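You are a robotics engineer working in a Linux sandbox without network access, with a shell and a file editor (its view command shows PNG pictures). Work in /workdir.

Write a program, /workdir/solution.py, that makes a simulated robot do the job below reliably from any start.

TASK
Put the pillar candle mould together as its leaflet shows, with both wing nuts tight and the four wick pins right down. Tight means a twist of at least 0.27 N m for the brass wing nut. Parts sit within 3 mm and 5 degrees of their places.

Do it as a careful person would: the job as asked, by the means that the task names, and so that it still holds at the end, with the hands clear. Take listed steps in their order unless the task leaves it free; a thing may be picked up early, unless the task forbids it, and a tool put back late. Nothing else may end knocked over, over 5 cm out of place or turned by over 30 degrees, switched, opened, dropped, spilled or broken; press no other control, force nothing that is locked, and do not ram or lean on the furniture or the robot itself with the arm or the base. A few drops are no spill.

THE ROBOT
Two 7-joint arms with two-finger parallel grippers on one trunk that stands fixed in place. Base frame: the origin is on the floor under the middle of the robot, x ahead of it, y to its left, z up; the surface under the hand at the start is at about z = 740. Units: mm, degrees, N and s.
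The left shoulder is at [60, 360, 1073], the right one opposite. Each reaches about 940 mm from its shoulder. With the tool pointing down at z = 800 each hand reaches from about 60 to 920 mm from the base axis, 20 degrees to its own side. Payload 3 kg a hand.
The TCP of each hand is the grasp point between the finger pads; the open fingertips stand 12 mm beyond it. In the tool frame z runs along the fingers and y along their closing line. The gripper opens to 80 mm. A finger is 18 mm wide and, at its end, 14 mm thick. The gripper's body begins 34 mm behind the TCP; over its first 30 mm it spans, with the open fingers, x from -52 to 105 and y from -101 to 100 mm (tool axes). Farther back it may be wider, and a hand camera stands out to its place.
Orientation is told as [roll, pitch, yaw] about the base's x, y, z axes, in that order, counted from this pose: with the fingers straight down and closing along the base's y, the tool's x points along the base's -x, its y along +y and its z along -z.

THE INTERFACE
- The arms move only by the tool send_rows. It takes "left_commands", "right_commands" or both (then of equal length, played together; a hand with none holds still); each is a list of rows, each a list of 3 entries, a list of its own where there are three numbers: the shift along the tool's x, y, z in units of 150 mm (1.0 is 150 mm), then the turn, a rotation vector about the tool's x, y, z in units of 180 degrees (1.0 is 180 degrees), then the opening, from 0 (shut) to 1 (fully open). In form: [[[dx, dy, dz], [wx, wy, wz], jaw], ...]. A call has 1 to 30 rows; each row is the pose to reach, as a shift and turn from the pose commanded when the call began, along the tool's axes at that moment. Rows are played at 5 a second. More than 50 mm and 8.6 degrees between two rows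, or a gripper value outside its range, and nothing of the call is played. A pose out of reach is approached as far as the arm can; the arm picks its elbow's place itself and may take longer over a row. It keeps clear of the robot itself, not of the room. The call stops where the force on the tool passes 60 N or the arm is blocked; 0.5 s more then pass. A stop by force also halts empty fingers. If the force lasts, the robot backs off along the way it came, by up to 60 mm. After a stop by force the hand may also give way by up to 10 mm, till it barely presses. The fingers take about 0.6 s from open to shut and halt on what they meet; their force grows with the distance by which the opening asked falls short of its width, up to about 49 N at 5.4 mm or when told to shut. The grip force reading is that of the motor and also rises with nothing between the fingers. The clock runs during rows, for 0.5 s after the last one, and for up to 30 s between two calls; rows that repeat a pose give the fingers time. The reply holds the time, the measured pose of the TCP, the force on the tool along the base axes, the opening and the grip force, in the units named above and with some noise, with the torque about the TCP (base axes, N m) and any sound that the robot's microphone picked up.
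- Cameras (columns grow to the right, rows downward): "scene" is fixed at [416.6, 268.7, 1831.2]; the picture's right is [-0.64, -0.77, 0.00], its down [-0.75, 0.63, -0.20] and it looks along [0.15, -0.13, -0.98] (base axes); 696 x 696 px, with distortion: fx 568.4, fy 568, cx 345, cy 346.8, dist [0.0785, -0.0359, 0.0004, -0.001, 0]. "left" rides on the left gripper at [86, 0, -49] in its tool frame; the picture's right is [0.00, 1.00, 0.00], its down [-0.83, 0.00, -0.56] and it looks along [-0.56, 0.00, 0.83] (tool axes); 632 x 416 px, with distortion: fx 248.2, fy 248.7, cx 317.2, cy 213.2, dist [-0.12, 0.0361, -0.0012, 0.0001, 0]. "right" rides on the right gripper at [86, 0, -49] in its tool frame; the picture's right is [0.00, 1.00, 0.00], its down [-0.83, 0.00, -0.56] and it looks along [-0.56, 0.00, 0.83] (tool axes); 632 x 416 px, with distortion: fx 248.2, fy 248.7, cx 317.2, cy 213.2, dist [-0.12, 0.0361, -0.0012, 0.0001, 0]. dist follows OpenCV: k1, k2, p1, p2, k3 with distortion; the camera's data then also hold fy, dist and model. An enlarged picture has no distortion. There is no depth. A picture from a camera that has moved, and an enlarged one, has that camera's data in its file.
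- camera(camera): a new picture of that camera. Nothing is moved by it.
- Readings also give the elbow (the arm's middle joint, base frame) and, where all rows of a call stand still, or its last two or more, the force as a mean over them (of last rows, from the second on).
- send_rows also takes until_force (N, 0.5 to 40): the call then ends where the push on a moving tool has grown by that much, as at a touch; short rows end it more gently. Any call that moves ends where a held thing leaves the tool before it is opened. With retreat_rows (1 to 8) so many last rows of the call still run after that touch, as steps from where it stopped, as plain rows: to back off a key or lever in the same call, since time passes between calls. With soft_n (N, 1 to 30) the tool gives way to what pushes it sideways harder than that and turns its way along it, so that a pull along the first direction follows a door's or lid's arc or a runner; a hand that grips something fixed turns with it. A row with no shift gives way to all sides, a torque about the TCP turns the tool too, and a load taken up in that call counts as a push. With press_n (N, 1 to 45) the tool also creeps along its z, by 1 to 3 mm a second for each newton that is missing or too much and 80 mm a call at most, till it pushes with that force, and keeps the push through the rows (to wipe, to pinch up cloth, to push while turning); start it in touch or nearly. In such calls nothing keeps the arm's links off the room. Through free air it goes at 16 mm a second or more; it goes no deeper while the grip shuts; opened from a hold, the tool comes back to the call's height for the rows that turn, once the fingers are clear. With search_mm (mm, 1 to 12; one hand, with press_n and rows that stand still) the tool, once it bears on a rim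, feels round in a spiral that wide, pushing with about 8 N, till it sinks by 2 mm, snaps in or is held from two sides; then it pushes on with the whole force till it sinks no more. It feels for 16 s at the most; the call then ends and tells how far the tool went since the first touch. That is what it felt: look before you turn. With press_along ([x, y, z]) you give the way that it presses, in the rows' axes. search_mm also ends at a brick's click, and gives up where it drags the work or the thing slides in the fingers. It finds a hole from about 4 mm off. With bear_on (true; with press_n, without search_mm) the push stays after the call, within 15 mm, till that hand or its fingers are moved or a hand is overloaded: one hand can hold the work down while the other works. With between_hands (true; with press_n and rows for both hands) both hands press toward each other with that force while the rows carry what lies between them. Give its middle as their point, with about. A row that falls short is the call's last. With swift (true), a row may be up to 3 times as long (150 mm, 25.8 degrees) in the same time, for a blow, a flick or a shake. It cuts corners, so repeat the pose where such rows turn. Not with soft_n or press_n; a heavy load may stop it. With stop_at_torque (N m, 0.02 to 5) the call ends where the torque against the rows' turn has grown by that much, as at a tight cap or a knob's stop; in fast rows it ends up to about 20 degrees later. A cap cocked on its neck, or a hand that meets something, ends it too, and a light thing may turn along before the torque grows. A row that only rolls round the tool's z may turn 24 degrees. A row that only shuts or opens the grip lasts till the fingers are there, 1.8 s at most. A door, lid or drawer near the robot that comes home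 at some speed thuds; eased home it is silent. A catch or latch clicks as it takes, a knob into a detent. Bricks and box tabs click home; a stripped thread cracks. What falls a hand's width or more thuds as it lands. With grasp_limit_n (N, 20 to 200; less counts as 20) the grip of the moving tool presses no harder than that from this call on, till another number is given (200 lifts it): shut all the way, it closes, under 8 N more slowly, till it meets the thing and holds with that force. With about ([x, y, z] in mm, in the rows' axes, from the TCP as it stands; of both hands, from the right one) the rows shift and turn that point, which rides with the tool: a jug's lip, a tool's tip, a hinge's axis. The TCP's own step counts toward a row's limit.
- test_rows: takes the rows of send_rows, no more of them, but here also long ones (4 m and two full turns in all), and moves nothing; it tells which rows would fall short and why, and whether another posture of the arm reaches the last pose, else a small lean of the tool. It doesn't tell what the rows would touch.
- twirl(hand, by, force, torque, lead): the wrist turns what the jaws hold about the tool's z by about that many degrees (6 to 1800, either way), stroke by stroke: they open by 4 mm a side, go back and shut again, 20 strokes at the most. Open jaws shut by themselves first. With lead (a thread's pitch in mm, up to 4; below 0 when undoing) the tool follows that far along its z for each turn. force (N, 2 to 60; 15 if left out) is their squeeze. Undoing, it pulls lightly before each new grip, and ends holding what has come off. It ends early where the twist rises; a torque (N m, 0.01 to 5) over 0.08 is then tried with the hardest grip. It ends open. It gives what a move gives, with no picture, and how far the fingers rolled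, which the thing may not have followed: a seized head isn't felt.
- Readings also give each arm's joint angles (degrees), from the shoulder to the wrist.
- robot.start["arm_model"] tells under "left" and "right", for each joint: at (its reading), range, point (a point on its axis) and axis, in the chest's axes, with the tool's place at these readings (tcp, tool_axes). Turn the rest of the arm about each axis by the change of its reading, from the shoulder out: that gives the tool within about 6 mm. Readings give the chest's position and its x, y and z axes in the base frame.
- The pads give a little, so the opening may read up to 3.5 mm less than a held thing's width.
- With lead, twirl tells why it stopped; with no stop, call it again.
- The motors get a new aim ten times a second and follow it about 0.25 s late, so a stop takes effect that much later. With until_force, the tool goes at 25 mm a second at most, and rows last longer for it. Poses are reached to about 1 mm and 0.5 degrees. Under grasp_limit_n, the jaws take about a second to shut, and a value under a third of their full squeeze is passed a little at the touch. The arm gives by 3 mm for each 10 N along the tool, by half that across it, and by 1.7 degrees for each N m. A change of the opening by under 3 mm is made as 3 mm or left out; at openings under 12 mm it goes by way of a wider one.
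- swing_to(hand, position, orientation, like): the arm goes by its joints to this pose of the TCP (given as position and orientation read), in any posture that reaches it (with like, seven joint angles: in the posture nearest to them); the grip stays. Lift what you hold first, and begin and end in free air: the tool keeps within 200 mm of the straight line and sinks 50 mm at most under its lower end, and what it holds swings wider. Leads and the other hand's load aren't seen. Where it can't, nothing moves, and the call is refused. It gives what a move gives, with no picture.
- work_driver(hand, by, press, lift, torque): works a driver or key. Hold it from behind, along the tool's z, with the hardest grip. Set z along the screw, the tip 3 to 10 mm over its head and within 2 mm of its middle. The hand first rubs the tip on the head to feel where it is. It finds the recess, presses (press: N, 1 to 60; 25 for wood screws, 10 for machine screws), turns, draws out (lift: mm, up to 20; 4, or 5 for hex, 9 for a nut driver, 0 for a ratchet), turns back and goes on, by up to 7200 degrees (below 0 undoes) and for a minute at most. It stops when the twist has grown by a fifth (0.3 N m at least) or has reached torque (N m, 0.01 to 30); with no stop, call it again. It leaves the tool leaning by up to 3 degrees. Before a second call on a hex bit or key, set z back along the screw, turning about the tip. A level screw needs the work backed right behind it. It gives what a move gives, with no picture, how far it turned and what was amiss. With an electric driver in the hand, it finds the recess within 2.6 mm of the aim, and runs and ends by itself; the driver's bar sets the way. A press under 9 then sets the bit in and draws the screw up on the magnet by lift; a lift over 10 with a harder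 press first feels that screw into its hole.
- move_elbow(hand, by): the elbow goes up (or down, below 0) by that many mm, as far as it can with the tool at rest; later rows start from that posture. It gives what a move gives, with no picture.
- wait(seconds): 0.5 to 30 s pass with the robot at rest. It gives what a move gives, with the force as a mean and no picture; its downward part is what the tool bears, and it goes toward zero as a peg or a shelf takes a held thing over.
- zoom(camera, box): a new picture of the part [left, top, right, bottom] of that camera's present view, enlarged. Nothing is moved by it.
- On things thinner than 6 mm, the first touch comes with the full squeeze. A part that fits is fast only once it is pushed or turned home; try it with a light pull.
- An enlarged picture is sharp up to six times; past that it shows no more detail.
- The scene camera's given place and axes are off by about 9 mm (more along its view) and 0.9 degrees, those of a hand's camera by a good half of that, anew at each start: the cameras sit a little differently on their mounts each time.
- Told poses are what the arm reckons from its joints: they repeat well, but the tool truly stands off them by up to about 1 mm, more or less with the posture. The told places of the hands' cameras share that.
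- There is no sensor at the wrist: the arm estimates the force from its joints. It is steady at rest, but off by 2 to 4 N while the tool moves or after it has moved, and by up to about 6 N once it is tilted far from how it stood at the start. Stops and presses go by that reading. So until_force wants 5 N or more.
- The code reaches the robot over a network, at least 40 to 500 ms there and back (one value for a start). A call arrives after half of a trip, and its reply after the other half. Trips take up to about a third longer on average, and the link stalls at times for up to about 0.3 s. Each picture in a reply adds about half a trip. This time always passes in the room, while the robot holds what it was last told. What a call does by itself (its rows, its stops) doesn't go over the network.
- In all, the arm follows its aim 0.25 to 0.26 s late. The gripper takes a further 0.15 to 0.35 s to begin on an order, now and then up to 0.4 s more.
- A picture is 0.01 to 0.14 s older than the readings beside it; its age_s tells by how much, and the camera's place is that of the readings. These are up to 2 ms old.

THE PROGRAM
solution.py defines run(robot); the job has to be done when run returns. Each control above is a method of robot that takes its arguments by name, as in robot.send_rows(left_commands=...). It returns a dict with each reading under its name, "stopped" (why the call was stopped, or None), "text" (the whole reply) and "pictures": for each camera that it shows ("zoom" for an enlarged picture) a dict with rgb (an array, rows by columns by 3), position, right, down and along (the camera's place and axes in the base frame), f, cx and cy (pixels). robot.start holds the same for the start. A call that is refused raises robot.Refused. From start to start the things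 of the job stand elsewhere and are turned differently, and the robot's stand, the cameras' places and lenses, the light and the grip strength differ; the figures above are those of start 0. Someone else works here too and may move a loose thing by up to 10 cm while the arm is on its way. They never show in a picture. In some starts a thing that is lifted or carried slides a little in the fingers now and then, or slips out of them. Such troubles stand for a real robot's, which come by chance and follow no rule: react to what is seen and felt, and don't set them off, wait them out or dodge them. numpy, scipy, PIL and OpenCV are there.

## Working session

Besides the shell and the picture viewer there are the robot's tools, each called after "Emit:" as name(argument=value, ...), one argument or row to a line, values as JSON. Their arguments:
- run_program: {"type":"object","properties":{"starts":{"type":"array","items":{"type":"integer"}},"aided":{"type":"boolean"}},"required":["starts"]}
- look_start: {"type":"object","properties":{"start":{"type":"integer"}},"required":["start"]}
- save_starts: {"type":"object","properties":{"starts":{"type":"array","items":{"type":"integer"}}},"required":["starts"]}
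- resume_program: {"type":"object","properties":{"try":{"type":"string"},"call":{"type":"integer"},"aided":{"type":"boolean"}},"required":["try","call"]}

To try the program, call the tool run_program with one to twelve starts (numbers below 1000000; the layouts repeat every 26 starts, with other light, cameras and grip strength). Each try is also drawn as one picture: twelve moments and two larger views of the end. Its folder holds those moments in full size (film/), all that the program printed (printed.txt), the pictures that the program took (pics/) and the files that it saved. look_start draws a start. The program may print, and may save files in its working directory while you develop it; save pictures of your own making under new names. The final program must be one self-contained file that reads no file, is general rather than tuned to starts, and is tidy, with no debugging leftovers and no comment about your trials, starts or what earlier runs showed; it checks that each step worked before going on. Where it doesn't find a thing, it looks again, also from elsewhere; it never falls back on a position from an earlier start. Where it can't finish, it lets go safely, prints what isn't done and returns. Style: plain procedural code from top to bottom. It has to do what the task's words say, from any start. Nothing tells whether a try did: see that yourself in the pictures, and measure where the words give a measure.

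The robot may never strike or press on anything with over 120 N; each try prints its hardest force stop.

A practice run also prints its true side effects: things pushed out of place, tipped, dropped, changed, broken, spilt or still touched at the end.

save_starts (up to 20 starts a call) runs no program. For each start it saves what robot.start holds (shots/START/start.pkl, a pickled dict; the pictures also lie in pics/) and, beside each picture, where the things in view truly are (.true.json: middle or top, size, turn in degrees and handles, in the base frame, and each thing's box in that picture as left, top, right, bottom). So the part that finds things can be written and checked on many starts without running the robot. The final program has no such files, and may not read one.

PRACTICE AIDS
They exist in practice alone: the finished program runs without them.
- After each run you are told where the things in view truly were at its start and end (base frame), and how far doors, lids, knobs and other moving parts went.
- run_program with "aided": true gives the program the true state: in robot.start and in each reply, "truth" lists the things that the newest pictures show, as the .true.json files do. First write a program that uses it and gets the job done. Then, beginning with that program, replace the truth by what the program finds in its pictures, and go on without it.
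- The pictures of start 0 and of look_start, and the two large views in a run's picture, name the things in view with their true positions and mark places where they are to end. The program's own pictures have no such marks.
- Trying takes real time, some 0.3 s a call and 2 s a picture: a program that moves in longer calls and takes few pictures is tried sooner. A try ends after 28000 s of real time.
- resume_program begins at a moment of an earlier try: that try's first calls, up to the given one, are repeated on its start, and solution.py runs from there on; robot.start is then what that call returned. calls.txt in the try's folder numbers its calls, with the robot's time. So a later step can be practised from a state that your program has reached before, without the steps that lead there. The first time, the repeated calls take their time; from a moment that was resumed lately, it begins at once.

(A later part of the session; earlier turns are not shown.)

Emit:
run_program(
  starts=[2,4,11,15,1,3,5,6,10,12,13,14],
)

```text
start 2: the program ran to its end; ended at 1766 s after 1045 calls; force stops 0; side effects: none; picture: runs/048_start2/film.png
truly, at the start (base frame, mm): mould stand middle [640.0, 180.0, 787.0], turned -88.0 degrees; red tip plug middle [374.0, 462.0, 741.0], turned 76.0 degrees; mould tube middle [609.0, 386.0, 765.0], turned -72.0 degrees; blue pin guide middle [630.0, -53.0, 737.0], turned 120.0 degrees; wick pin middle [745.0, -163.0, 794.0], turned -60.0 degrees; red tip plug middle [443.0, 203.0, 741.0], turned -95.0 degrees; mould tube middle [519.0, 392.0, 765.0], turned -166.0 degrees; blue pin guide middle [486.0, -124.0, 737.0], turned 105.0 degrees; wick pin middle [782.0, -141.0, 794.0], turned -60.0 degrees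; red tip plug middle [366.0, 233.0, 741.0], turned 142.0 degrees; mould tube middle [697.0, 381.0, 765.0], turned 75.0 degrees; blue pin guide middle [565.0, 63.0, 737.0], turned 72.0 degrees; wick pin middle [819.0, -118.0, 794.0], turned -60.0 degrees; red tip plug middle [741.0, 489.0, 741.0], turned -40.0 degrees; mould tube middle [815.0, 448.0, 765.0], turned 0.0 degrees; blue pin guide middle [768.0, -10.0, 737.0], turned -173.0 degrees
truly, at the end (base frame, mm): mould stand middle [793.0, 381.0, 787.0], turned 89.0 degrees; red tip plug middle [794.0, 462.0, 753.0], turned -100.0 degrees; mould tube middle [795.0, 408.0, 790.0], turned 102.0 degrees; blue pin guide middle [630.0, -53.0, 737.0], turned 120.0 degrees; wick pin middle [745.0, -163.0, 794.0], turned -60.0 degrees; red tip plug middle [793.0, 353.0, 753.0], turned 105.0 degrees; mould tube middle [793.0, 352.0, 790.0], turned -18.0 degrees; blue pin guide middle [486.0, -124.0, 737.0], turned 105.0 degrees; wick pin middle [782.0, -141.0, 794.0], turned -60.0 degrees; red tip plug middle [791.0, 300.0, 753.0], turned 169.0 degrees; mould tube middle [794.0, 462.0, 790.0], turned -109.0 degrees; blue pin guide middle [559.0, 66.0, 737.0], turned 74.0 degrees; wick pin middle [819.0, -118.0, 794.0], turned -60.0 degrees; red tip plug middle [794.0, 409.0, 753.0], turned 99.0 degrees; mould tube middle [791.0, 300.0, 790.0], turned 155.0 degrees; blue pin guide middle [767.0, -28.0, 737.0], turned 178.0 degrees

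start 4: the program ran to its end; ended at 1415 s after 890 calls; force stops 0; side effects: none; picture: runs/048_start4/film.png
truly, at the start (base frame, mm): mould stand middle [679.0, 65.0, 801.0], turned -101.0 degrees; red tip plug middle [697.0, 380.0, 756.0], turned 81.0 degrees; mould tube middle [494.0, 201.0, 780.0], turned 99.0 degrees; blue pin guide middle [564.0, 4.0, 752.0], turned -167.0 degrees; wick pin middle [611.0, -234.0, 809.0], turned -106.0 degrees; red tip plug middle [524.0, 443.0, 756.0], turned -127.0 degrees; mould tube middle [774.0, 329.0, 780.0], turned 51.0 degrees; blue pin guide middle [454.0, -125.0, 752.0], turned -80.0 degrees; wick pin middle [651.0, -245.0, 809.0], turned -106.0 degrees; red tip plug middle [589.0, 270.0, 756.0], turned 11.0 degrees; mould tube middle [451.0, 298.0, 780.0], turned 27.0 degrees; blue pin guide middle [848.0, -195.0, 752.0], turned -124.0 degrees; wick pin middle [694.0, -256.0, 809.0], turned -106.0 degrees; red tip plug middle [845.0, 273.0, 756.0], turned -93.0 degrees; mould tube middle [859.0, 357.0, 780.0], turned 148.0 degrees; blue pin guide middle [774.0, -166.0, 752.0], turned 38.0 degrees
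truly, at the end (base frame, mm): mould stand middle [679.0, 65.0, 801.0], turned -101.0 degrees; red tip plug middle [675.0, 39.0, 768.0], turned 118.0 degrees; mould tube middle [675.0, 38.0, 805.0], turned 101.0 degrees; blue pin guide middle [695.0, 143.0, 850.0], turned -109.0 degrees; wick pin middle [695.0, 144.0, 816.0], turned -87.0 degrees; red tip plug middle [695.0, 144.0, 768.0], turned 122.0 degrees; mould tube middle [696.0, 144.0, 805.0], turned 30.0 degrees; blue pin guide middle [684.0, 91.0, 850.0], turned -70.0 degrees; wick pin middle [684.0, 91.0, 816.0], turned -109.0 degrees; red tip plug middle [684.0, 91.0, 768.0], turned 17.0 degrees; mould tube middle [684.0, 91.0, 805.0], turned 28.0 degrees; blue pin guide middle [665.0, -15.0, 850.0], turned -76.0 degrees; wick pin middle [675.0, 37.0, 816.0], turned -100.0 degrees; red tip plug middle [664.0, -14.0, 768.0], turned -92.0 degrees; mould tube middle [664.0, -14.0, 804.0], turned 131.0 degrees; blue pin guide middle [675.0, 37.0, 850.0], turned 92.0 degrees

start 11: the program ran to its end; ended at 1493 s after 887 calls; force stops 0; side effects: pm nut1 is still touched; picture: runs/048_start11/film.png
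truly, at the start (base frame, mm): mould stand middle [690.0, 191.0, 791.0], turned -87.0 degrees; red tip plug middle [571.0, 230.0, 745.0], turned 149.0 degrees; mould tube middle [582.0, 429.0, 769.0], turned 40.0 degrees; blue pin guide middle [864.0, -30.0, 742.0], turned 110.0 degrees; wick pin middle [632.0, -77.0, 798.0], turned -80.0 degrees; red tip plug middle [412.0, 379.0, 745.0], turned 7.0 degrees; mould tube middle [805.0, 499.0, 769.0], turned 162.0 degrees; blue pin guide middle [746.0, 10.0, 742.0], turned 179.0 degrees; wick pin middle [673.0, -70.0, 798.0], turned -80.0 degrees; red tip plug middle [579.0, 342.0, 745.0], turned -27.0 degrees; mould tube middle [605.0, 504.0, 769.0], turned 160.0 degrees; blue pin guide middle [553.0, -126.0, 742.0], turned 44.0 degrees; wick pin middle [716.0, -61.0, 798.0], turned -80.0 degrees; red tip plug middle [832.0, 412.0, 745.0], turned -116.0 degrees; mould tube middle [765.0, 342.0, 769.0], turned 175.0 degrees; blue pin guide middle [837.0, -133.0, 742.0], turned 164.0 degrees
truly, at the end (base frame, mm): mould stand middle [748.0, 134.0, 791.0], turned -132.0 degrees; red tip plug middle [802.0, 194.0, 757.0], turned 18.0 degrees; mould tube middle [730.0, 115.0, 794.0], turned -9.0 degrees; blue pin guide middle [864.0, -30.0, 742.0], turned 110.0 degrees; wick pin middle [632.0, -77.0, 798.0], turned -80.0 degrees; red tip plug middle [766.0, 155.0, 757.0], turned -9.0 degrees; mould tube middle [803.0, 195.0, 794.0], turned 74.0 degrees; blue pin guide middle [746.0, 10.0, 742.0], turned 179.0 degrees; wick pin middle [673.0, -70.0, 798.0], turned -80.0 degrees; red tip plug middle [730.0, 115.0, 757.0], turned -88.0 degrees; mould tube middle [766.0, 155.0, 794.0], turned 117.0 degrees; blue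 pin guide middle [553.0, -126.0, 742.0], turned 44.0 degrees; wick pin middle [716.0, -61.0, 798.0], turned -80.0 degrees; red tip plug middle [695.0, 74.0, 757.0], turned 35.0 degrees; mould tube middle [695.0, 73.0, 794.0], turned 128.0 degrees; blue pin guide middle [837.0, -133.0, 742.0], turned 164.0 degrees

start 15: the program ran to its end; ended at 1989 s after 1202 calls; force stops 0; side effects: pm pin3 is still touched; picture: runs/048_start15/film.png
truly, at the start (base frame, mm): mould stand middle [640.0, 146.0, 806.0], turned -92.0 degrees; red tip plug middle [401.0, 309.0, 760.0], turned 0.0 degrees; mould tube middle [487.0, 266.0, 784.0], turned 120.0 degrees; blue pin guide middle [889.0, -137.0, 756.0], turned -84.0 degrees; wick pin middle [681.0, -147.0, 813.0], turned -86.0 degrees; red tip plug middle [608.0, 347.0, 760.0], turned 141.0 degrees; mould tube middle [615.0, 428.0, 784.0], turned -35.0 degrees; blue pin guide middle [419.0, 206.0, 756.0], turned -77.0 degrees; wick pin middle [723.0, -145.0, 813.0], turned -86.0 degrees; red tip plug middle [941.0, 421.0, 760.0], turned -152.0 degrees; mould tube middle [714.0, 443.0, 784.0], turned -99.0 degrees; blue pin guide middle [489.0, 40.0, 756.0], turned -152.0 degrees; wick pin middle [767.0, -140.0, 813.0], turned -86.0 degrees; red tip plug middle [706.0, 352.0, 760.0], turned 45.0 degrees; mould tube middle [814.0, 417.0, 784.0], turned -87.0 degrees; blue pin guide middle [590.0, -157.0, 756.0], turned -10.0 degrees
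truly, at the end (base frame, mm): mould stand middle [641.0, 146.0, 806.0], turned -92.0 degrees; red tip plug middle [645.0, 227.0, 772.0], turned 34.0 degrees; mould tube middle [637.0, 66.0, 809.0], turned 121.0 degrees; blue pin guide middle [891.0, -170.0, 756.0], turned -62.0 degrees; wick pin middle [681.0, -148.0, 813.0], turned -86.0 degrees; red tip plug middle [642.0, 174.0, 772.0], turned 127.0 degrees; mould tube middle [645.0, 228.0, 809.0], turned -112.0 degrees; blue pin guide middle [641.0, 120.0, 854.0], turned -80.0 degrees; wick pin middle [723.0, -145.0, 813.0], turned -86.0 degrees; red tip plug middle [638.0, 65.0, 772.0], turned -162.0 degrees; mould tube middle [642.0, 174.0, 809.0], turned -103.0 degrees; blue pin guide middle [645.0, 227.0, 854.0], turned -93.0 degrees; wick pin middle [767.0, -140.0, 813.0], turned -86.0 degrees; red tip plug middle [640.0, 119.0, 772.0], turned 24.0 degrees; mould tube middle [640.0, 120.0, 809.0], turned -88.0 degrees; blue pin guide middle [642.0, 172.0, 854.0], turned 129.0 degrees

start 1: the program ran to its end; ended at 882 s after 529 calls; force stops 0; side effects: none; picture: runs/048_start1/film.png
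truly, at the start (base frame, mm): mould stand middle [649.0, 65.0, 795.0], turned -94.0 degrees; red tip plug middle [519.0, 1.0, 749.0], turned -25.0 degrees; mould tube middle [551.0, 441.0, 773.0], turned 123.0 degrees; blue pin guide middle [519.0, -144.0, 746.0], turned 104.0 degrees; wick pin middle [595.0, -163.0, 802.0], turned -87.0 degrees; red tip plug middle [613.0, 299.0, 749.0], turned 154.0 degrees; mould tube middle [369.0, 282.0, 773.0], turned 12.0 degrees; blue pin guide middle [460.0, 221.0, 746.0], turned 20.0 degrees; wick pin middle [637.0, -161.0, 802.0], turned -87.0 degrees; red tip plug middle [452.0, 344.0, 749.0], turned -96.0 degrees; mould tube middle [737.0, 335.0, 773.0], turned 136.0 degrees; blue pin guide middle [856.0, -197.0, 746.0], turned 101.0 degrees; wick pin middle [681.0, -156.0, 802.0], turned -87.0 degrees; red tip plug middle [915.0, 386.0, 749.0], turned -30.0 degrees; mould tube middle [691.0, 415.0, 773.0], turned 8.0 degrees; blue pin guide middle [759.0, -238.0, 746.0], turned 29.0 degrees
truly, at the end (base frame, mm): mould stand middle [649.0, 65.0, 795.0], turned -94.0 degrees; red tip plug middle [655.0, 146.0, 761.0], turned -80.0 degrees; mould tube middle [551.0, 441.0, 773.0], turned 123.0 degrees; blue pin guide middle [519.0, -144.0, 746.0], turned 104.0 degrees; wick pin middle [595.0, -163.0, 802.0], turned -87.0 degrees; red tip plug middle [655.0, 91.0, 764.0], turned 132.0 degrees; mould tube middle [369.0, 282.0, 773.0], turned 12.0 degrees; blue pin guide middle [460.0, 221.0, 746.0], turned 20.0 degrees; wick pin middle [637.0, -161.0, 802.0], turned -87.0 degrees; red tip plug middle [652.0, 91.0, 786.0], turned 60.0 degrees; mould tube middle [737.0, 335.0, 773.0], turned 136.0 degrees; blue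 pin guide middle [856.0, -197.0, 746.0], turned 101.0 degrees; wick pin middle [681.0, -156.0, 802.0], turned -87.0 degrees; red tip plug middle [915.0, 386.0, 749.0], turned -30.0 degrees; mould tube middle [691.0, 415.0, 773.0], turned 8.0 degrees; blue pin guide middle [759.0, -238.0, 746.0], turned 29.0 degrees

start 3: the program ran to its end; ended at 1012 s after 614 calls; force stops 0; side effects: none; picture: runs/048_start3/film.png
truly, at the start (base frame, mm): mould stand middle [685.0, 178.0, 787.0], turned -97.0 degrees; red tip plug middle [763.0, 380.0, 741.0], turned 102.0 degrees; mould tube middle [485.0, 147.0, 765.0], turned -155.0 degrees; blue pin guide middle [754.0, -84.0, 738.0], turned -154.0 degrees; wick pin middle [562.0, -181.0, 794.0], turned -94.0 degrees; red tip plug middle [468.0, 290.0, 741.0], turned 174.0 degrees; mould tube middle [660.0, 439.0, 765.0], turned -86.0 degrees; blue pin guide middle [482.0, 70.0, 738.0], turned -29.0 degrees; wick pin middle [604.0, -184.0, 794.0], turned -93.0 degrees; red tip plug middle [551.0, 358.0, 741.0], turned 141.0 degrees; mould tube middle [802.0, 445.0, 765.0], turned 3.0 degrees; blue pin guide middle [587.0, 110.0, 738.0], turned 22.0 degrees; wick pin middle [648.0, -185.0, 794.0], turned -94.0 degrees; red tip plug middle [784.0, 290.0, 741.0], turned -94.0 degrees; mould tube middle [923.0, 385.0, 765.0], turned 46.0 degrees; blue pin guide middle [493.0, 1.0, 738.0], turned 56.0 degrees
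truly, at the end (base frame, mm): mould stand middle [686.0, 178.0, 787.0], turned -97.0 degrees; red tip plug middle [683.0, 150.0, 753.0], turned 97.0 degrees; mould tube middle [485.0, 147.0, 765.0], turned -155.0 degrees; blue pin guide middle [754.0, -84.0, 738.0], turned -154.0 degrees; wick pin middle [562.0, -181.0, 794.0], turned -94.0 degrees; red tip plug middle [696.0, 258.0, 753.0], turned 117.0 degrees; mould tube middle [660.0, 439.0, 765.0], turned -86.0 degrees; blue pin guide middle [482.0, 70.0, 738.0], turned -29.0 degrees; wick pin middle [604.0, -184.0, 794.0], turned -93.0 degrees; red tip plug middle [689.0, 205.0, 753.0], turned 147.0 degrees; mould tube middle [802.0, 445.0, 765.0], turned 3.0 degrees; blue pin guide middle [587.0, 110.0, 738.0], turned 22.0 degrees; wick pin middle [648.0, -185.0, 794.0], turned -94.0 degrees; red tip plug middle [681.0, 151.0, 775.0], turned 1.0 degrees; mould tube middle [923.0, 385.0, 765.0], turned 46.0 degrees; blue pin guide middle [493.0, 1.0, 738.0], turned 56.0 degrees

start 5: the program ran to its end; ended at 2468 s after 1352 calls; force stops 0; side effects: none; picture: runs/048_start5/film.png
truly, at the start (base frame, mm): mould stand middle [609.0, 252.0, 804.0], turned -88.0 degrees; red tip plug middle [395.0, 388.0, 758.0], turned -100.0 degrees; mould tube middle [492.0, 329.0, 782.0], turned 159.0 degrees; blue pin guide middle [332.0, 117.0, 755.0], turned 29.0 degrees; wick pin middle [546.0, -49.0, 811.0], turned -88.0 degrees; red tip plug middle [486.0, 428.0, 758.0], turned -113.0 degrees; mould tube middle [410.0, 582.0, 782.0], turned -115.0 degrees; blue pin guide middle [827.0, 6.0, 755.0], turned -100.0 degrees; wick pin middle [588.0, -48.0, 811.0], turned -88.0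 degrees; red tip plug middle [725.0, 510.0, 758.0], turned -2.0 degrees; mould tube middle [816.0, 558.0, 782.0], turned 137.0 degrees; blue pin guide middle [601.0, 65.0, 755.0], turned 11.0 degrees; wick pin middle [632.0, -45.0, 811.0], turned -88.0 degrees; red tip plug middle [621.0, 563.0, 758.0], turned -85.0 degrees; mould tube middle [694.0, 605.0, 782.0], turned 45.0 degrees; blue pin guide middle [507.0, 122.0, 755.0], turned 79.0 degrees
truly, at the end (base frame, mm): mould stand middle [609.0, 252.0, 804.0], turned -88.0 degrees; red tip plug middle [609.0, 225.0, 770.0], turned 79.0 degrees; mould tube middle [608.0, 278.0, 807.0], turned 175.0 degrees; blue pin guide middle [606.0, 333.0, 853.0], turned 77.0 degrees; wick pin middle [609.0, 278.0, 819.0], turned -84.0 degrees; red tip plug middle [605.0, 332.0, 770.0], turned -100.0 degrees; mould tube middle [605.0, 332.0, 807.0], turned -112.0 degrees; blue pin guide middle [611.0, 224.0, 853.0], turned -38.0 degrees; wick pin middle [611.0, 224.0, 819.0], turned 103.0 degrees; red tip plug middle [613.0, 171.0, 770.0], turned -160.0 degrees; mould tube middle [609.0, 225.0, 807.0], turned 113.0 degrees; blue pin guide middle [613.0, 170.0, 853.0], turned 10.0 degrees; wick pin middle [606.0, 332.0, 819.0], turned 44.0 degrees; red tip plug middle [608.0, 278.0, 770.0], turned -23.0 degrees; mould tube middle [613.0, 171.0, 807.0], turned 99.0 degrees; blue pin guide middle [609.0, 278.0, 853.0], turned 142.0 degrees

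start 6: the program ran to its end; ended at 1301 s after 606 calls; force stops 0; side effects: none; picture: runs/048_start6/film.png
truly, at the start (base frame, mm): mould stand middle [615.0, 132.0, 788.0], turned -90.0 degrees; red tip plug middle [401.0, 61.0, 743.0], turned -107.0 degrees; mould tube middle [530.0, 408.0, 767.0], turned -115.0 degrees; blue pin guide middle [596.0, -133.0, 739.0], turned 17.0 degrees; wick pin middle [638.0, -249.0, 795.0], turned -76.0 degrees; red tip plug middle [873.0, 443.0, 743.0], turned -149.0 degrees; mould tube middle [684.0, 399.0, 767.0], turned -13.0 degrees; blue pin guide middle [524.0, -40.0, 739.0], turned 115.0 degrees; wick pin middle [678.0, -239.0, 795.0], turned -76.0 degrees; red tip plug middle [373.0, 266.0, 743.0], turned -47.0 degrees; mould tube middle [781.0, 246.0, 767.0], turned -35.0 degrees; blue pin guide middle [689.0, -81.0, 739.0], turned 78.0 degrees; wick pin middle [721.0, -226.0, 795.0], turned -76.0 degrees; red tip plug middle [783.0, 420.0, 743.0], turned -122.0 degrees; mould tube middle [478.0, 310.0, 767.0], turned -161.0 degrees; blue pin guide middle [897.0, -219.0, 739.0], turned -131.0 degrees
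truly, at the end (base frame, mm): mould stand middle [615.0, 132.0, 788.0], turned -90.0 degrees; red tip plug middle [615.0, 213.0, 755.0], turned -165.0 degrees; mould tube middle [615.0, 213.0, 792.0], turned -114.0 degrees; blue pin guide middle [596.0, -133.0, 739.0], turned 17.0 degrees; wick pin middle [638.0, -249.0, 795.0], turned -76.0 degrees; red tip plug middle [617.0, 52.0, 755.0], turned 118.0 degrees; mould tube middle [684.0, 399.0, 767.0], turned -13.0 degrees; blue pin guide middle [524.0, -40.0, 739.0], turned 115.0 degrees; wick pin middle [678.0, -239.0, 795.0], turned -76.0 degrees; red tip plug middle [615.0, 104.0, 755.0], turned -43.0 degrees; mould tube middle [781.0, 246.0, 767.0], turned -35.0 degrees; blue pin guide middle [689.0, -81.0, 739.0], turned 78.0 degrees; wick pin middle [721.0, -226.0, 795.0], turned -76.0 degrees; red tip plug middle [615.0, 159.0, 755.0], turned -29.0 degrees; mould tube middle [478.0, 310.0, 767.0], turned -161.0 degrees; blue pin guide middle [897.0, -219.0, 739.0], turned -131.0 degrees

start 10: the program ran to its end; ended at 2199 s after 1208 calls; force stops 0; side effects: pm plate is still touched; picture: runs/048_start10/film.png
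truly, at the start (base frame, mm): mould stand middle [667.0, 142.0, 803.0], turned -90.0 degrees; red tip plug middle [549.0, 311.0, 758.0], turned -131.0 degrees; mould tube middle [705.0, 446.0, 782.0], turned 160.0 degrees; blue pin guide middle [735.0, -87.0, 754.0], turned 2.0 degrees; wick pin middle [536.0, -147.0, 811.0], turned -79.0 degrees; red tip plug middle [578.0, 412.0, 758.0], turned 27.0 degrees; mould tube middle [435.0, 301.0, 782.0], turned -25.0 degrees; blue pin guide middle [603.0, -244.0, 754.0], turned 172.0 degrees; wick pin middle [577.0, -138.0, 811.0], turned -79.0 degrees; red tip plug middle [497.0, 125.0, 758.0], turned 90.0 degrees; mould tube middle [771.0, 304.0, 782.0], turned 103.0 degrees; blue pin guide middle [852.0, -180.0, 754.0], turned -167.0 degrees; wick pin middle [620.0, -128.0, 811.0], turned -79.0 degrees; red tip plug middle [934.0, 414.0, 758.0], turned 86.0 degrees; mould tube middle [784.0, 395.0, 782.0], turned 54.0 degrees; blue pin guide middle [807.0, -82.0, 754.0], turned 6.0 degrees
truly, at the end (base frame, mm): mould stand middle [667.0, 142.0, 803.0], turned -90.0 degrees; red tip plug middle [667.0, 115.0, 770.0], turned -67.0 degrees; mould tube middle [667.0, 170.0, 807.0], turned 173.0 degrees; blue pin guide middle [668.0, 223.0, 852.0], turned 39.0 degrees; wick pin middle [667.0, 223.0, 818.0], turned -92.0 degrees; red tip plug middle [667.0, 224.0, 770.0], turned -36.0 degrees; mould tube middle [668.0, 114.0, 807.0], turned -15.0 degrees; blue pin guide middle [668.0, 60.0, 852.0], turned 112.0 degrees; wick pin middle [625.0, 139.0, 760.0], turned -47.0 degrees; red tip plug middle [667.0, 170.0, 770.0], turned 144.0 degrees; mould tube middle [666.0, 61.0, 807.0], turned 108.0 degrees; blue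 pin guide middle [667.0, 169.0, 852.0], turned 137.0 degrees; wick pin middle [667.0, 169.0, 818.0], turned -84.0 degrees; red tip plug middle [666.0, 61.0, 770.0], turned 162.0 degrees; mould tube middle [666.0, 224.0, 807.0], turned 65.0 degrees; blue pin guide middle [667.0, 114.0, 852.0], turned -60.0 degrees

start 12: the program ran to its end; ended at 1904 s after 1056 calls; force stops 0; side effects: none; picture: runs/048_start12/film.png
truly, at the start (base frame, mm): mould stand middle [644.0, 312.0, 801.0], turned -79.0 degrees; red tip plug middle [639.0, 528.0, 756.0], turned -21.0 degrees; mould tube middle [580.0, 603.0, 780.0], turned -174.0 degrees; blue pin guide middle [511.0, 286.0, 752.0], turned -76.0 degrees; wick pin middle [566.0, -34.0, 809.0], turned -89.0 degrees; red tip plug middle [451.0, 551.0, 756.0], turned -95.0 degrees; mould tube middle [444.0, 406.0, 780.0], turned -123.0 degrees; blue pin guide middle [576.0, 104.0, 752.0], turned -125.0 degrees; wick pin middle [608.0, -33.0, 809.0], turned -89.0 degrees; red tip plug middle [880.0, 636.0, 756.0], turned -85.0 degrees; mould tube middle [738.0, 591.0, 780.0], turned 76.0 degrees; blue pin guide middle [487.0, 191.0, 752.0], turned -92.0 degrees; wick pin middle [652.0, -31.0, 809.0], turned -89.0 degrees; red tip plug middle [544.0, 509.0, 756.0], turned 159.0 degrees; mould tube middle [805.0, 591.0, 780.0], turned -81.0 degrees; blue pin guide middle [757.0, 96.0, 752.0], turned 37.0 degrees
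truly, at the end (base frame, mm): mould stand middle [643.0, 312.0, 801.0], turned -80.0 degrees; red tip plug middle [649.0, 286.0, 768.0], turned -24.0 degrees; mould tube middle [639.0, 339.0, 805.0], turned -161.0 degrees; blue pin guide middle [659.0, 232.0, 850.0], turned -103.0 degrees; wick pin middle [649.0, 285.0, 816.0], turned -77.0 degrees; red tip plug middle [638.0, 339.0, 768.0], turned -67.0 degrees; mould tube middle [629.0, 392.0, 805.0], turned -55.0 degrees; blue pin guide middle [649.0, 285.0, 850.0], turned 132.0 degrees; wick pin middle [659.0, 232.0, 816.0], turned 24.0 degrees; red tip plug middle [658.0, 232.0, 768.0], turned -4.0 degrees; mould tube middle [658.0, 232.0, 805.0], turned 79.0 degrees; blue pin guide middle [630.0, 392.0, 851.0], turned -89.0 degrees; wick pin middle [639.0, 338.0, 816.0], turned -97.0 degrees; red tip plug middle [629.0, 392.0, 768.0], turned -158.0 degrees; mould tube middle [648.0, 286.0, 805.0], turned -75.0 degrees; blue pin guide middle [639.0, 338.0, 850.0], turned 39.0 degrees

start 13: the program ran to its end; ended at 2355 s after 1150 calls; force stops 0; side effects: none; picture: runs/048_start13/film.png
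truly, at the start (base frame, mm): mould stand middle [621.0, 102.0, 804.0], turned -85.0 degrees; red tip plug middle [436.0, 380.0, 758.0], turned -63.0 degrees; mould tube middle [526.0, 347.0, 782.0], turned -3.0 degrees; blue pin guide middle [808.0, -173.0, 754.0], turned 16.0 degrees; wick pin middle [622.0, -108.0, 811.0], turned -87.0 degrees; red tip plug middle [476.0, 145.0, 758.0], turned -72.0 degrees; mould tube middle [411.0, 280.0, 782.0], turned -54.0 degrees; blue pin guide middle [527.0, -71.0, 754.0], turned -137.0 degrees; wick pin middle [664.0, -105.0, 811.0], turned -87.0 degrees; red tip plug middle [770.0, 338.0, 758.0], turned -84.0 degrees; mould tube middle [661.0, 389.0, 782.0], turned -95.0 degrees; blue pin guide middle [612.0, -256.0, 754.0], turned 85.0 degrees; wick pin middle [708.0, -101.0, 811.0], turned -87.0 degrees; red tip plug middle [665.0, 308.0, 758.0], turned -165.0 degrees; mould tube middle [858.0, 319.0, 782.0], turned -13.0 degrees; blue pin guide middle [430.0, -137.0, 754.0], turned 180.0 degrees
truly, at the end (base frame, mm): mould stand middle [621.0, 102.0, 804.0], turned -85.0 degrees; red tip plug middle [618.0, 129.0, 770.0], turned -48.0 degrees; mould tube middle [526.0, 347.0, 782.0], turned -3.0 degrees; blue pin guide middle [808.0, -173.0, 754.0], turned 16.0 degrees; wick pin middle [622.0, -108.0, 811.0], turned -87.0 degrees; red tip plug middle [614.0, 183.0, 770.0], turned -118.0 degrees; mould tube middle [411.0, 280.0, 782.0], turned -54.0 degrees; blue pin guide middle [527.0, -71.0, 754.0], turned -137.0 degrees; wick pin middle [664.0, -105.0, 811.0], turned -87.0 degrees; red tip plug middle [623.0, 76.0, 770.0], turned -87.0 degrees; mould tube middle [613.0, 160.0, 816.0], turned -102.0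 degrees; blue pin guide middle [612.0, -256.0, 754.0], turned 85.0 degrees; wick pin middle [708.0, -101.0, 811.0], turned -87.0 degrees; red tip plug middle [627.0, 21.0, 770.0], turned 27.0 degrees; mould tube middle [858.0, 319.0, 782.0], turned -13.0 degrees; blue pin guide middle [430.0, -137.0, 754.0], turned 180.0 degrees

start 14: the program ran to its end; ended at 2413 s after 1417 calls; force stops 0; side effects: none; picture: runs/048_start14/film.png
truly, at the start (base frame, mm): mould stand middle [672.0, 190.0, 788.0], turned -94.0 degrees; red tip plug middle [497.0, 286.0, 742.0], turned 43.0 degrees; mould tube middle [628.0, 424.0, 766.0], turned 104.0 degrees; blue pin guide middle [563.0, 93.0, 739.0], turned 162.0 degrees; wick pin middle [682.0, -93.0, 795.0], turned -105.0 degrees; red tip plug middle [507.0, 391.0, 742.0], turned -120.0 degrees; mould tube middle [793.0, 380.0, 766.0], turned -137.0 degrees; blue pin guide middle [479.0, 127.0, 739.0], turned 19.0 degrees; wick pin middle [722.0, -104.0, 795.0], turned -105.0 degrees; red tip plug middle [750.0, 478.0, 742.0], turned -14.0 degrees; mould tube middle [951.0, 448.0, 766.0], turned -178.0 degrees; blue pin guide middle [669.0, -21.0, 739.0], turned -135.0 degrees; wick pin middle [765.0, -114.0, 795.0], turned -105.0 degrees; red tip plug middle [828.0, 458.0, 742.0], turned 112.0 degrees; mould tube middle [436.0, 382.0, 766.0], turned 92.0 degrees; blue pin guide middle [564.0, -145.0, 739.0], turned 122.0 degrees
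truly, at the end (base frame, mm): mould stand middle [672.0, 190.0, 788.0], turned -93.0 degrees; red tip plug middle [677.0, 271.0, 754.0], turned -2.0 degrees; mould tube middle [675.0, 217.0, 791.0], turned 105.0 degrees; blue pin guide middle [670.0, 164.0, 837.0], turned 112.0 degrees; wick pin middle [670.0, 164.0, 803.0], turned -160.0 degrees; red tip plug middle [671.0, 163.0, 754.0], turned -157.0 degrees; mould tube middle [671.0, 162.0, 791.0], turned -137.0 degrees; blue pin guide middle [674.0, 217.0, 837.0], turned 17.0 degrees; wick pin middle [678.0, 271.0, 803.0], turned -53.0 degrees; red tip plug middle [674.0, 217.0, 754.0], turned 57.0 degrees; mould tube middle [667.0, 110.0, 791.0], turned 37.0 degrees; blue pin guide middle [668.0, 110.0, 837.0], turned -162.0 degrees; wick pin middle [674.0, 217.0, 803.0], turned -101.0 degrees; red tip plug middle [667.0, 110.0, 754.0], turned -17.0 degrees; mould tube middle [677.0, 270.0, 791.0], turned 109.0 degrees; blue pin guide middle [678.0, 271.0, 837.0], turned 106.0 degrees
```

```bash
cd /workdir/dev; cat sm.sh lg.sh lr.sh ll.sh mk.sh; wc -l p*.py x_*.py; ./sm.sh 048 | head -150
```

```text
#!/bin/sh
for d in /workdir/runs/$1_*; do r=$(basename $d); echo "== $r"; ./lg.sh $r "Setback|Stopped|Not done|put together|STATE (plate|snug|guide|pin|end)|TWIST|While|draw_in|unwind|not in its" 100 | sed 's/the arm stopped on its way: //; s/STATE //' | uniq -c | sed 's/^ *1 //' | head -${2:-30} | tr '\n' ';'; echo; done
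#!/bin/sh
# lg.sh run [pattern] : condensed log
grep -v '^    [lr] ' /workdir/runs/$1/log.txt | grep -E "${2:-.}" | sed 's/  */ /g; s/\[ /[/g; s/ \]/]/g; s/\([0-9]\.[0-9][0-9]\)[0-9]*/\1/g' | cut -c1-${3:-150}
#!/bin/sh
# like ll.sh but shorter lines
./ll.sh "$1" "$2" $3 $4 ${5:-1} 400 | sed -E 's/ e\[[^]]*\]//; s/ q\[[^]]*\] E-?[0-9]+//; s/ T[0-9]+ / /; s/; the commanded pose.*//; s/; the comm.*//; s/until_force/uf/; s/stop_at_torque/sat/' | cut -c1-${6:-170}
#!/bin/sh
# ll.sh run pattern before after [nth] : raw log around a match
n=$(grep -n -E "$2" /workdir/runs/$1/log.txt | sed -n "${5:-1}p" | cut -d: -f1)
sed -n "$((n-$3)),$((n+$4))p" /workdir/runs/$1/log.txt | sed 's/  */ /g; s/\[ /[/g; s/ \]/]/g; s/\([0-9]\.[0-9][0-9]\)[0-9]*/\1/g; s/stopped in row/STOP/; s/ (left hand)//; s/ c[0-9]* / /' | cut -c1-${6:-200}
#!/bin/sh
cd /workdir/dev; cat p[0-9]_*.py "$@" > ../solution.py; python3 -m pyflakes ../solution.py 2>/dev/null | head; python3 -c "import ast;ast.parse(open('/workdir/solution.py').read())"
   289 p1_core.py
   251 p2_vision.py
    67 p3_find.py
   201 p4_plan.py
   134 p5_survey.py
   411 p6_handle.py
   286 p7_build.py
   160 p8_main.py
    40 plan.py
    54 x_drop.py
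    93 x_hook.py
    38 x_p.py
    52 x_run.py
    13 x_run_plugs.py
    17 x_survey.py
     8 x_t.py
  2114 total
== 048_start1
Setback: the plug has left the fingers;      2 Setback: stopped in row 3 (left hand): the force on the tool changed by ;Setback: stopped in row 2 (left hand): the force on the tool changed by ;Setback: fell short;While putting down: fell short;      3 Setback: a plug is nowhere to be seen;Not done: plug, plug, plug, tube, tube, tube, tube, plate, nut, nut, guide, guide, guide, guide, pin;end t882.0;
== 048_start10
Setback: the grip on the plug failed;Setback: the plug has left the fingers;draw_in plug@[933.26 414.1 747.5];      2 Setback: the tube has left the fingers;plate t816.1;Setback: the nut has left the fingers;snug t1305.3;guide t1305.3;Setback: the guide has left the fingers;guide t1409.2;unwind left;Setback: the guide is not seen in its place;pin t1683.5;Setback: the pin has left the fingers;pin t1788.7;Setback: the pin has left the fingers;pin t1909.5;draw_in pin@[614.89 84.04 746.69];Setback: stopped in row 3 (left hand): the force on the tool changed by ;draw_in pin@[614.89 84.04 746.69];draw_in pin@[616.27 83.28 746.71];Setback: there is no room to grip the pin;Stopped: dev cutoff;end t2198.5;
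== 048_start11
plate t442.5;snug t746.9;TWIST 0.48 [0.6 0.58] 55.9;Setback: the nut is not seen on its rod;snug t999.3;TWIST 0.78 [0.88 0.97] 48.09;Setback: the nut is not seen on its rod;snug t1126.5;Setback: the nut is not seen on its rod;snug t1254.4;TWIST 0.02 [0.21 0.17] 13.69;TWIST 0.00 [0.21 0.21] 14.90;TWIST 1.57 [1.73 1.76] 10.29;Setback: the nut is not seen on its rod;snug t1376.4;TWIST 1.43 [1.58 1.64] 10.29;TWIST 0.92 [0.93 0.95] -121.19;Stopped: dev cutoff;end t1493.2;
== 048_start12
Setback: the plug has left the fingers;      2 Setback: the tube has left the fingers;plate t783.8;Setback: the plate has left the fingers;plate t884.6;Setback: the nut has left the fingers;snug t1338.1;guide t1338.1;Setback: the guide has left the fingers;pin t1539.4;Setback: the pin has left the fingers;The mould is put together.;end t1904.1;
== 048_start13
Setback: the plug has left the fingers;Setback: the tube has left the fingers;A plug is not in its place.;      7 Setback: a tube is nowhere to be seen;Not done: plug, tube, tube, tube, tube, plate, nut, nut, guide, guide, guide, guide, pin, pin, pin, ;end t2354.5;
== 048_start14
Setback: the plug has left the fingers;Setback: the tube has left the fingers;plate t718.0;Setback: the nut has left the fingers;snug t1102.3;guide t1102.3;Setback: the guide has left the fingers;guide t1193.0;pin t1318.5;Setback: the pin has left the fingers;pin t1426.4;Setback: the pin has left the fingers;draw_in pin@[633.03 -59.48 737.08];draw_in pin@[634.32 -54.92 734.43];draw_in pin@[902.6 -118.82 736.59];Setback: the pin is not where it was;draw_in pin@[902.54 -118.8 737.08];Setback: the pin is not where it was;draw_in pin@[902.43 -118.94 736.23];Setback: the pin is not where it was;draw_in pin@[902.44 -118.73 744.16];Setback: the pin is not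 where it was;draw_in pin@[902.3 -118.78 736.54];Setback: the pin is not where it was;draw_in pin@[902.35 -118.97 736.31];Setback: the pin is not where it was;draw_in pin@[901.87 -118.61 738.01];Setback: the pin is not where it was;draw_in pin@[902.52 -118.89 736.51];Setback: the pin is not where it was;
== 048_start15
draw_in plug@[940.49 419.04 749.5];Setback: the plug did not stay where it was put;draw_in plug@[931.82 422.32 749.5];Setback: stopped in row 17 (left hand): the held thing left the tool; th;plate t678.1;snug t941.2;TWIST 1.3 [0.97 0.96] 48.19;TWIST 1.9 [1.73 1.82] -80.20;TWIST 1.59 [1.48 1.52] 49.59;TWIST 0.61 [0.59 0.56] -80.5;guide t1203.4;Setback: the fingers do not get down to the guide;draw_in guide@[887.31 -137.86 749.5];draw_in guide@[890.44 -150.52 749.5];draw_in guide@[890.17 -149.95 749.38];      6 Setback: the fingers do not get down to the guide;unwind right;Setback: the fingers do not get down to the guide;Stopped: dev cutoff;end t1988.7;
== 048_start2
plate t476.3;snug t807.0;Setback: the nut is not seen on its rod;snug t992.9;TWIST 0.67 [0.72 0.71] 50.70;TWIST 0.52 [0.48 0.8] 9.59;Setback: the nut is not seen on its rod;snug t1203.0;TWIST 0.87 [0.91 0.96] 16.9;Setback: the nut is not seen on its rod;snug t1371.7;TWIST 0.63 [0.69 1.06] 18.90;TWIST 1.05 [1.04 1.05] -156.6;Setback: the nut is not seen on its rod;snug t1552.8;Setback: fell short;snug t1612.5;Setback: fell short;snug t1671.5;Setback: fell short;snug t1732.1;Setback: fell short;Not done: guide, guide, guide, guide, pin, pin, pin, pin, tightening the nuts;end t1766.3;
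== 048_start3
Setback: the plug has left the fingers;Setback: the plug is not seen in its place;A plug is not in its place.;Setback: fell short;While putting down: fell short;      6 Setback: a plug is nowhere to be seen;Not done: plug, plug, tube, tube, tube, tube, plate, nut, nut, guide, guide, guide, guide, pin, pin,;end t1012.0;
== 048_start4
plate t393.9;draw_in nut@[642.01 -134.36 753.72];snug t746.7;TWIST 1.05 [1.03 1.02] 54.3;TWIST 1.54 [1.47 1.42] -86.7;TWIST 1.12 [1. 0.98] 51.89;TWIST 1.19 [1.04 1.04] -86.29;guide t1014.3;pin t1161.4;The mould is put together.;end t1352.5;
== 048_start5
Setback: the fingers do not get down to the plug;Setback: the plug has left the fingers;unwind left;Setback: the tube has left the fingers;Setback: stopped in row 4 (left hand): the held thing left the tool; the;plate t951.2;Setback: the nut has left the fingers;unwind left;snug t1431.5;guide t1431.5;Setback: the guide has left the fingers;pin t1660.2;Setback: the pin has left the fingers;pin t1773.8;Setback: the pin has left the fingers;pin t1888.3;draw_in pin@[663.66 358.71 750.55];draw_in pin@[665.36 358.36 750.49];Setback: there is no room to grip the pin;draw_in pin@[665.36 358.36 750.49];Setback: there is no room to grip the pin;draw_in pin@[665.36 358.36 750.49];Setback: there is no room to grip the pin;draw_in pin@[665.36 358.36 750.49];Setback: there is no room to grip the pin;draw_in pin@[665.36 358.36 750.49];Setback: there is no room to grip the pin;draw_in pin@[665.36 358.36 750.49];Setback: there is no room to grip the pin;draw_in pin@[665.36 358.36 750.49];
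== 048_start6
Setback: the plug has left the fingers;Setback: the nut is not where it was;unwind left;      4 Setback: the nut is not where it was;Setback: the tube has left the fingers;Setback: the nut did not stay where it was put;Setback: a nut is nowhere to be seen;Not done: tube, tube, tube, tube, plate, nut, nut, guide, guide, guide, guide, pin, pin, pin, pin, t;end t1300.6;
```

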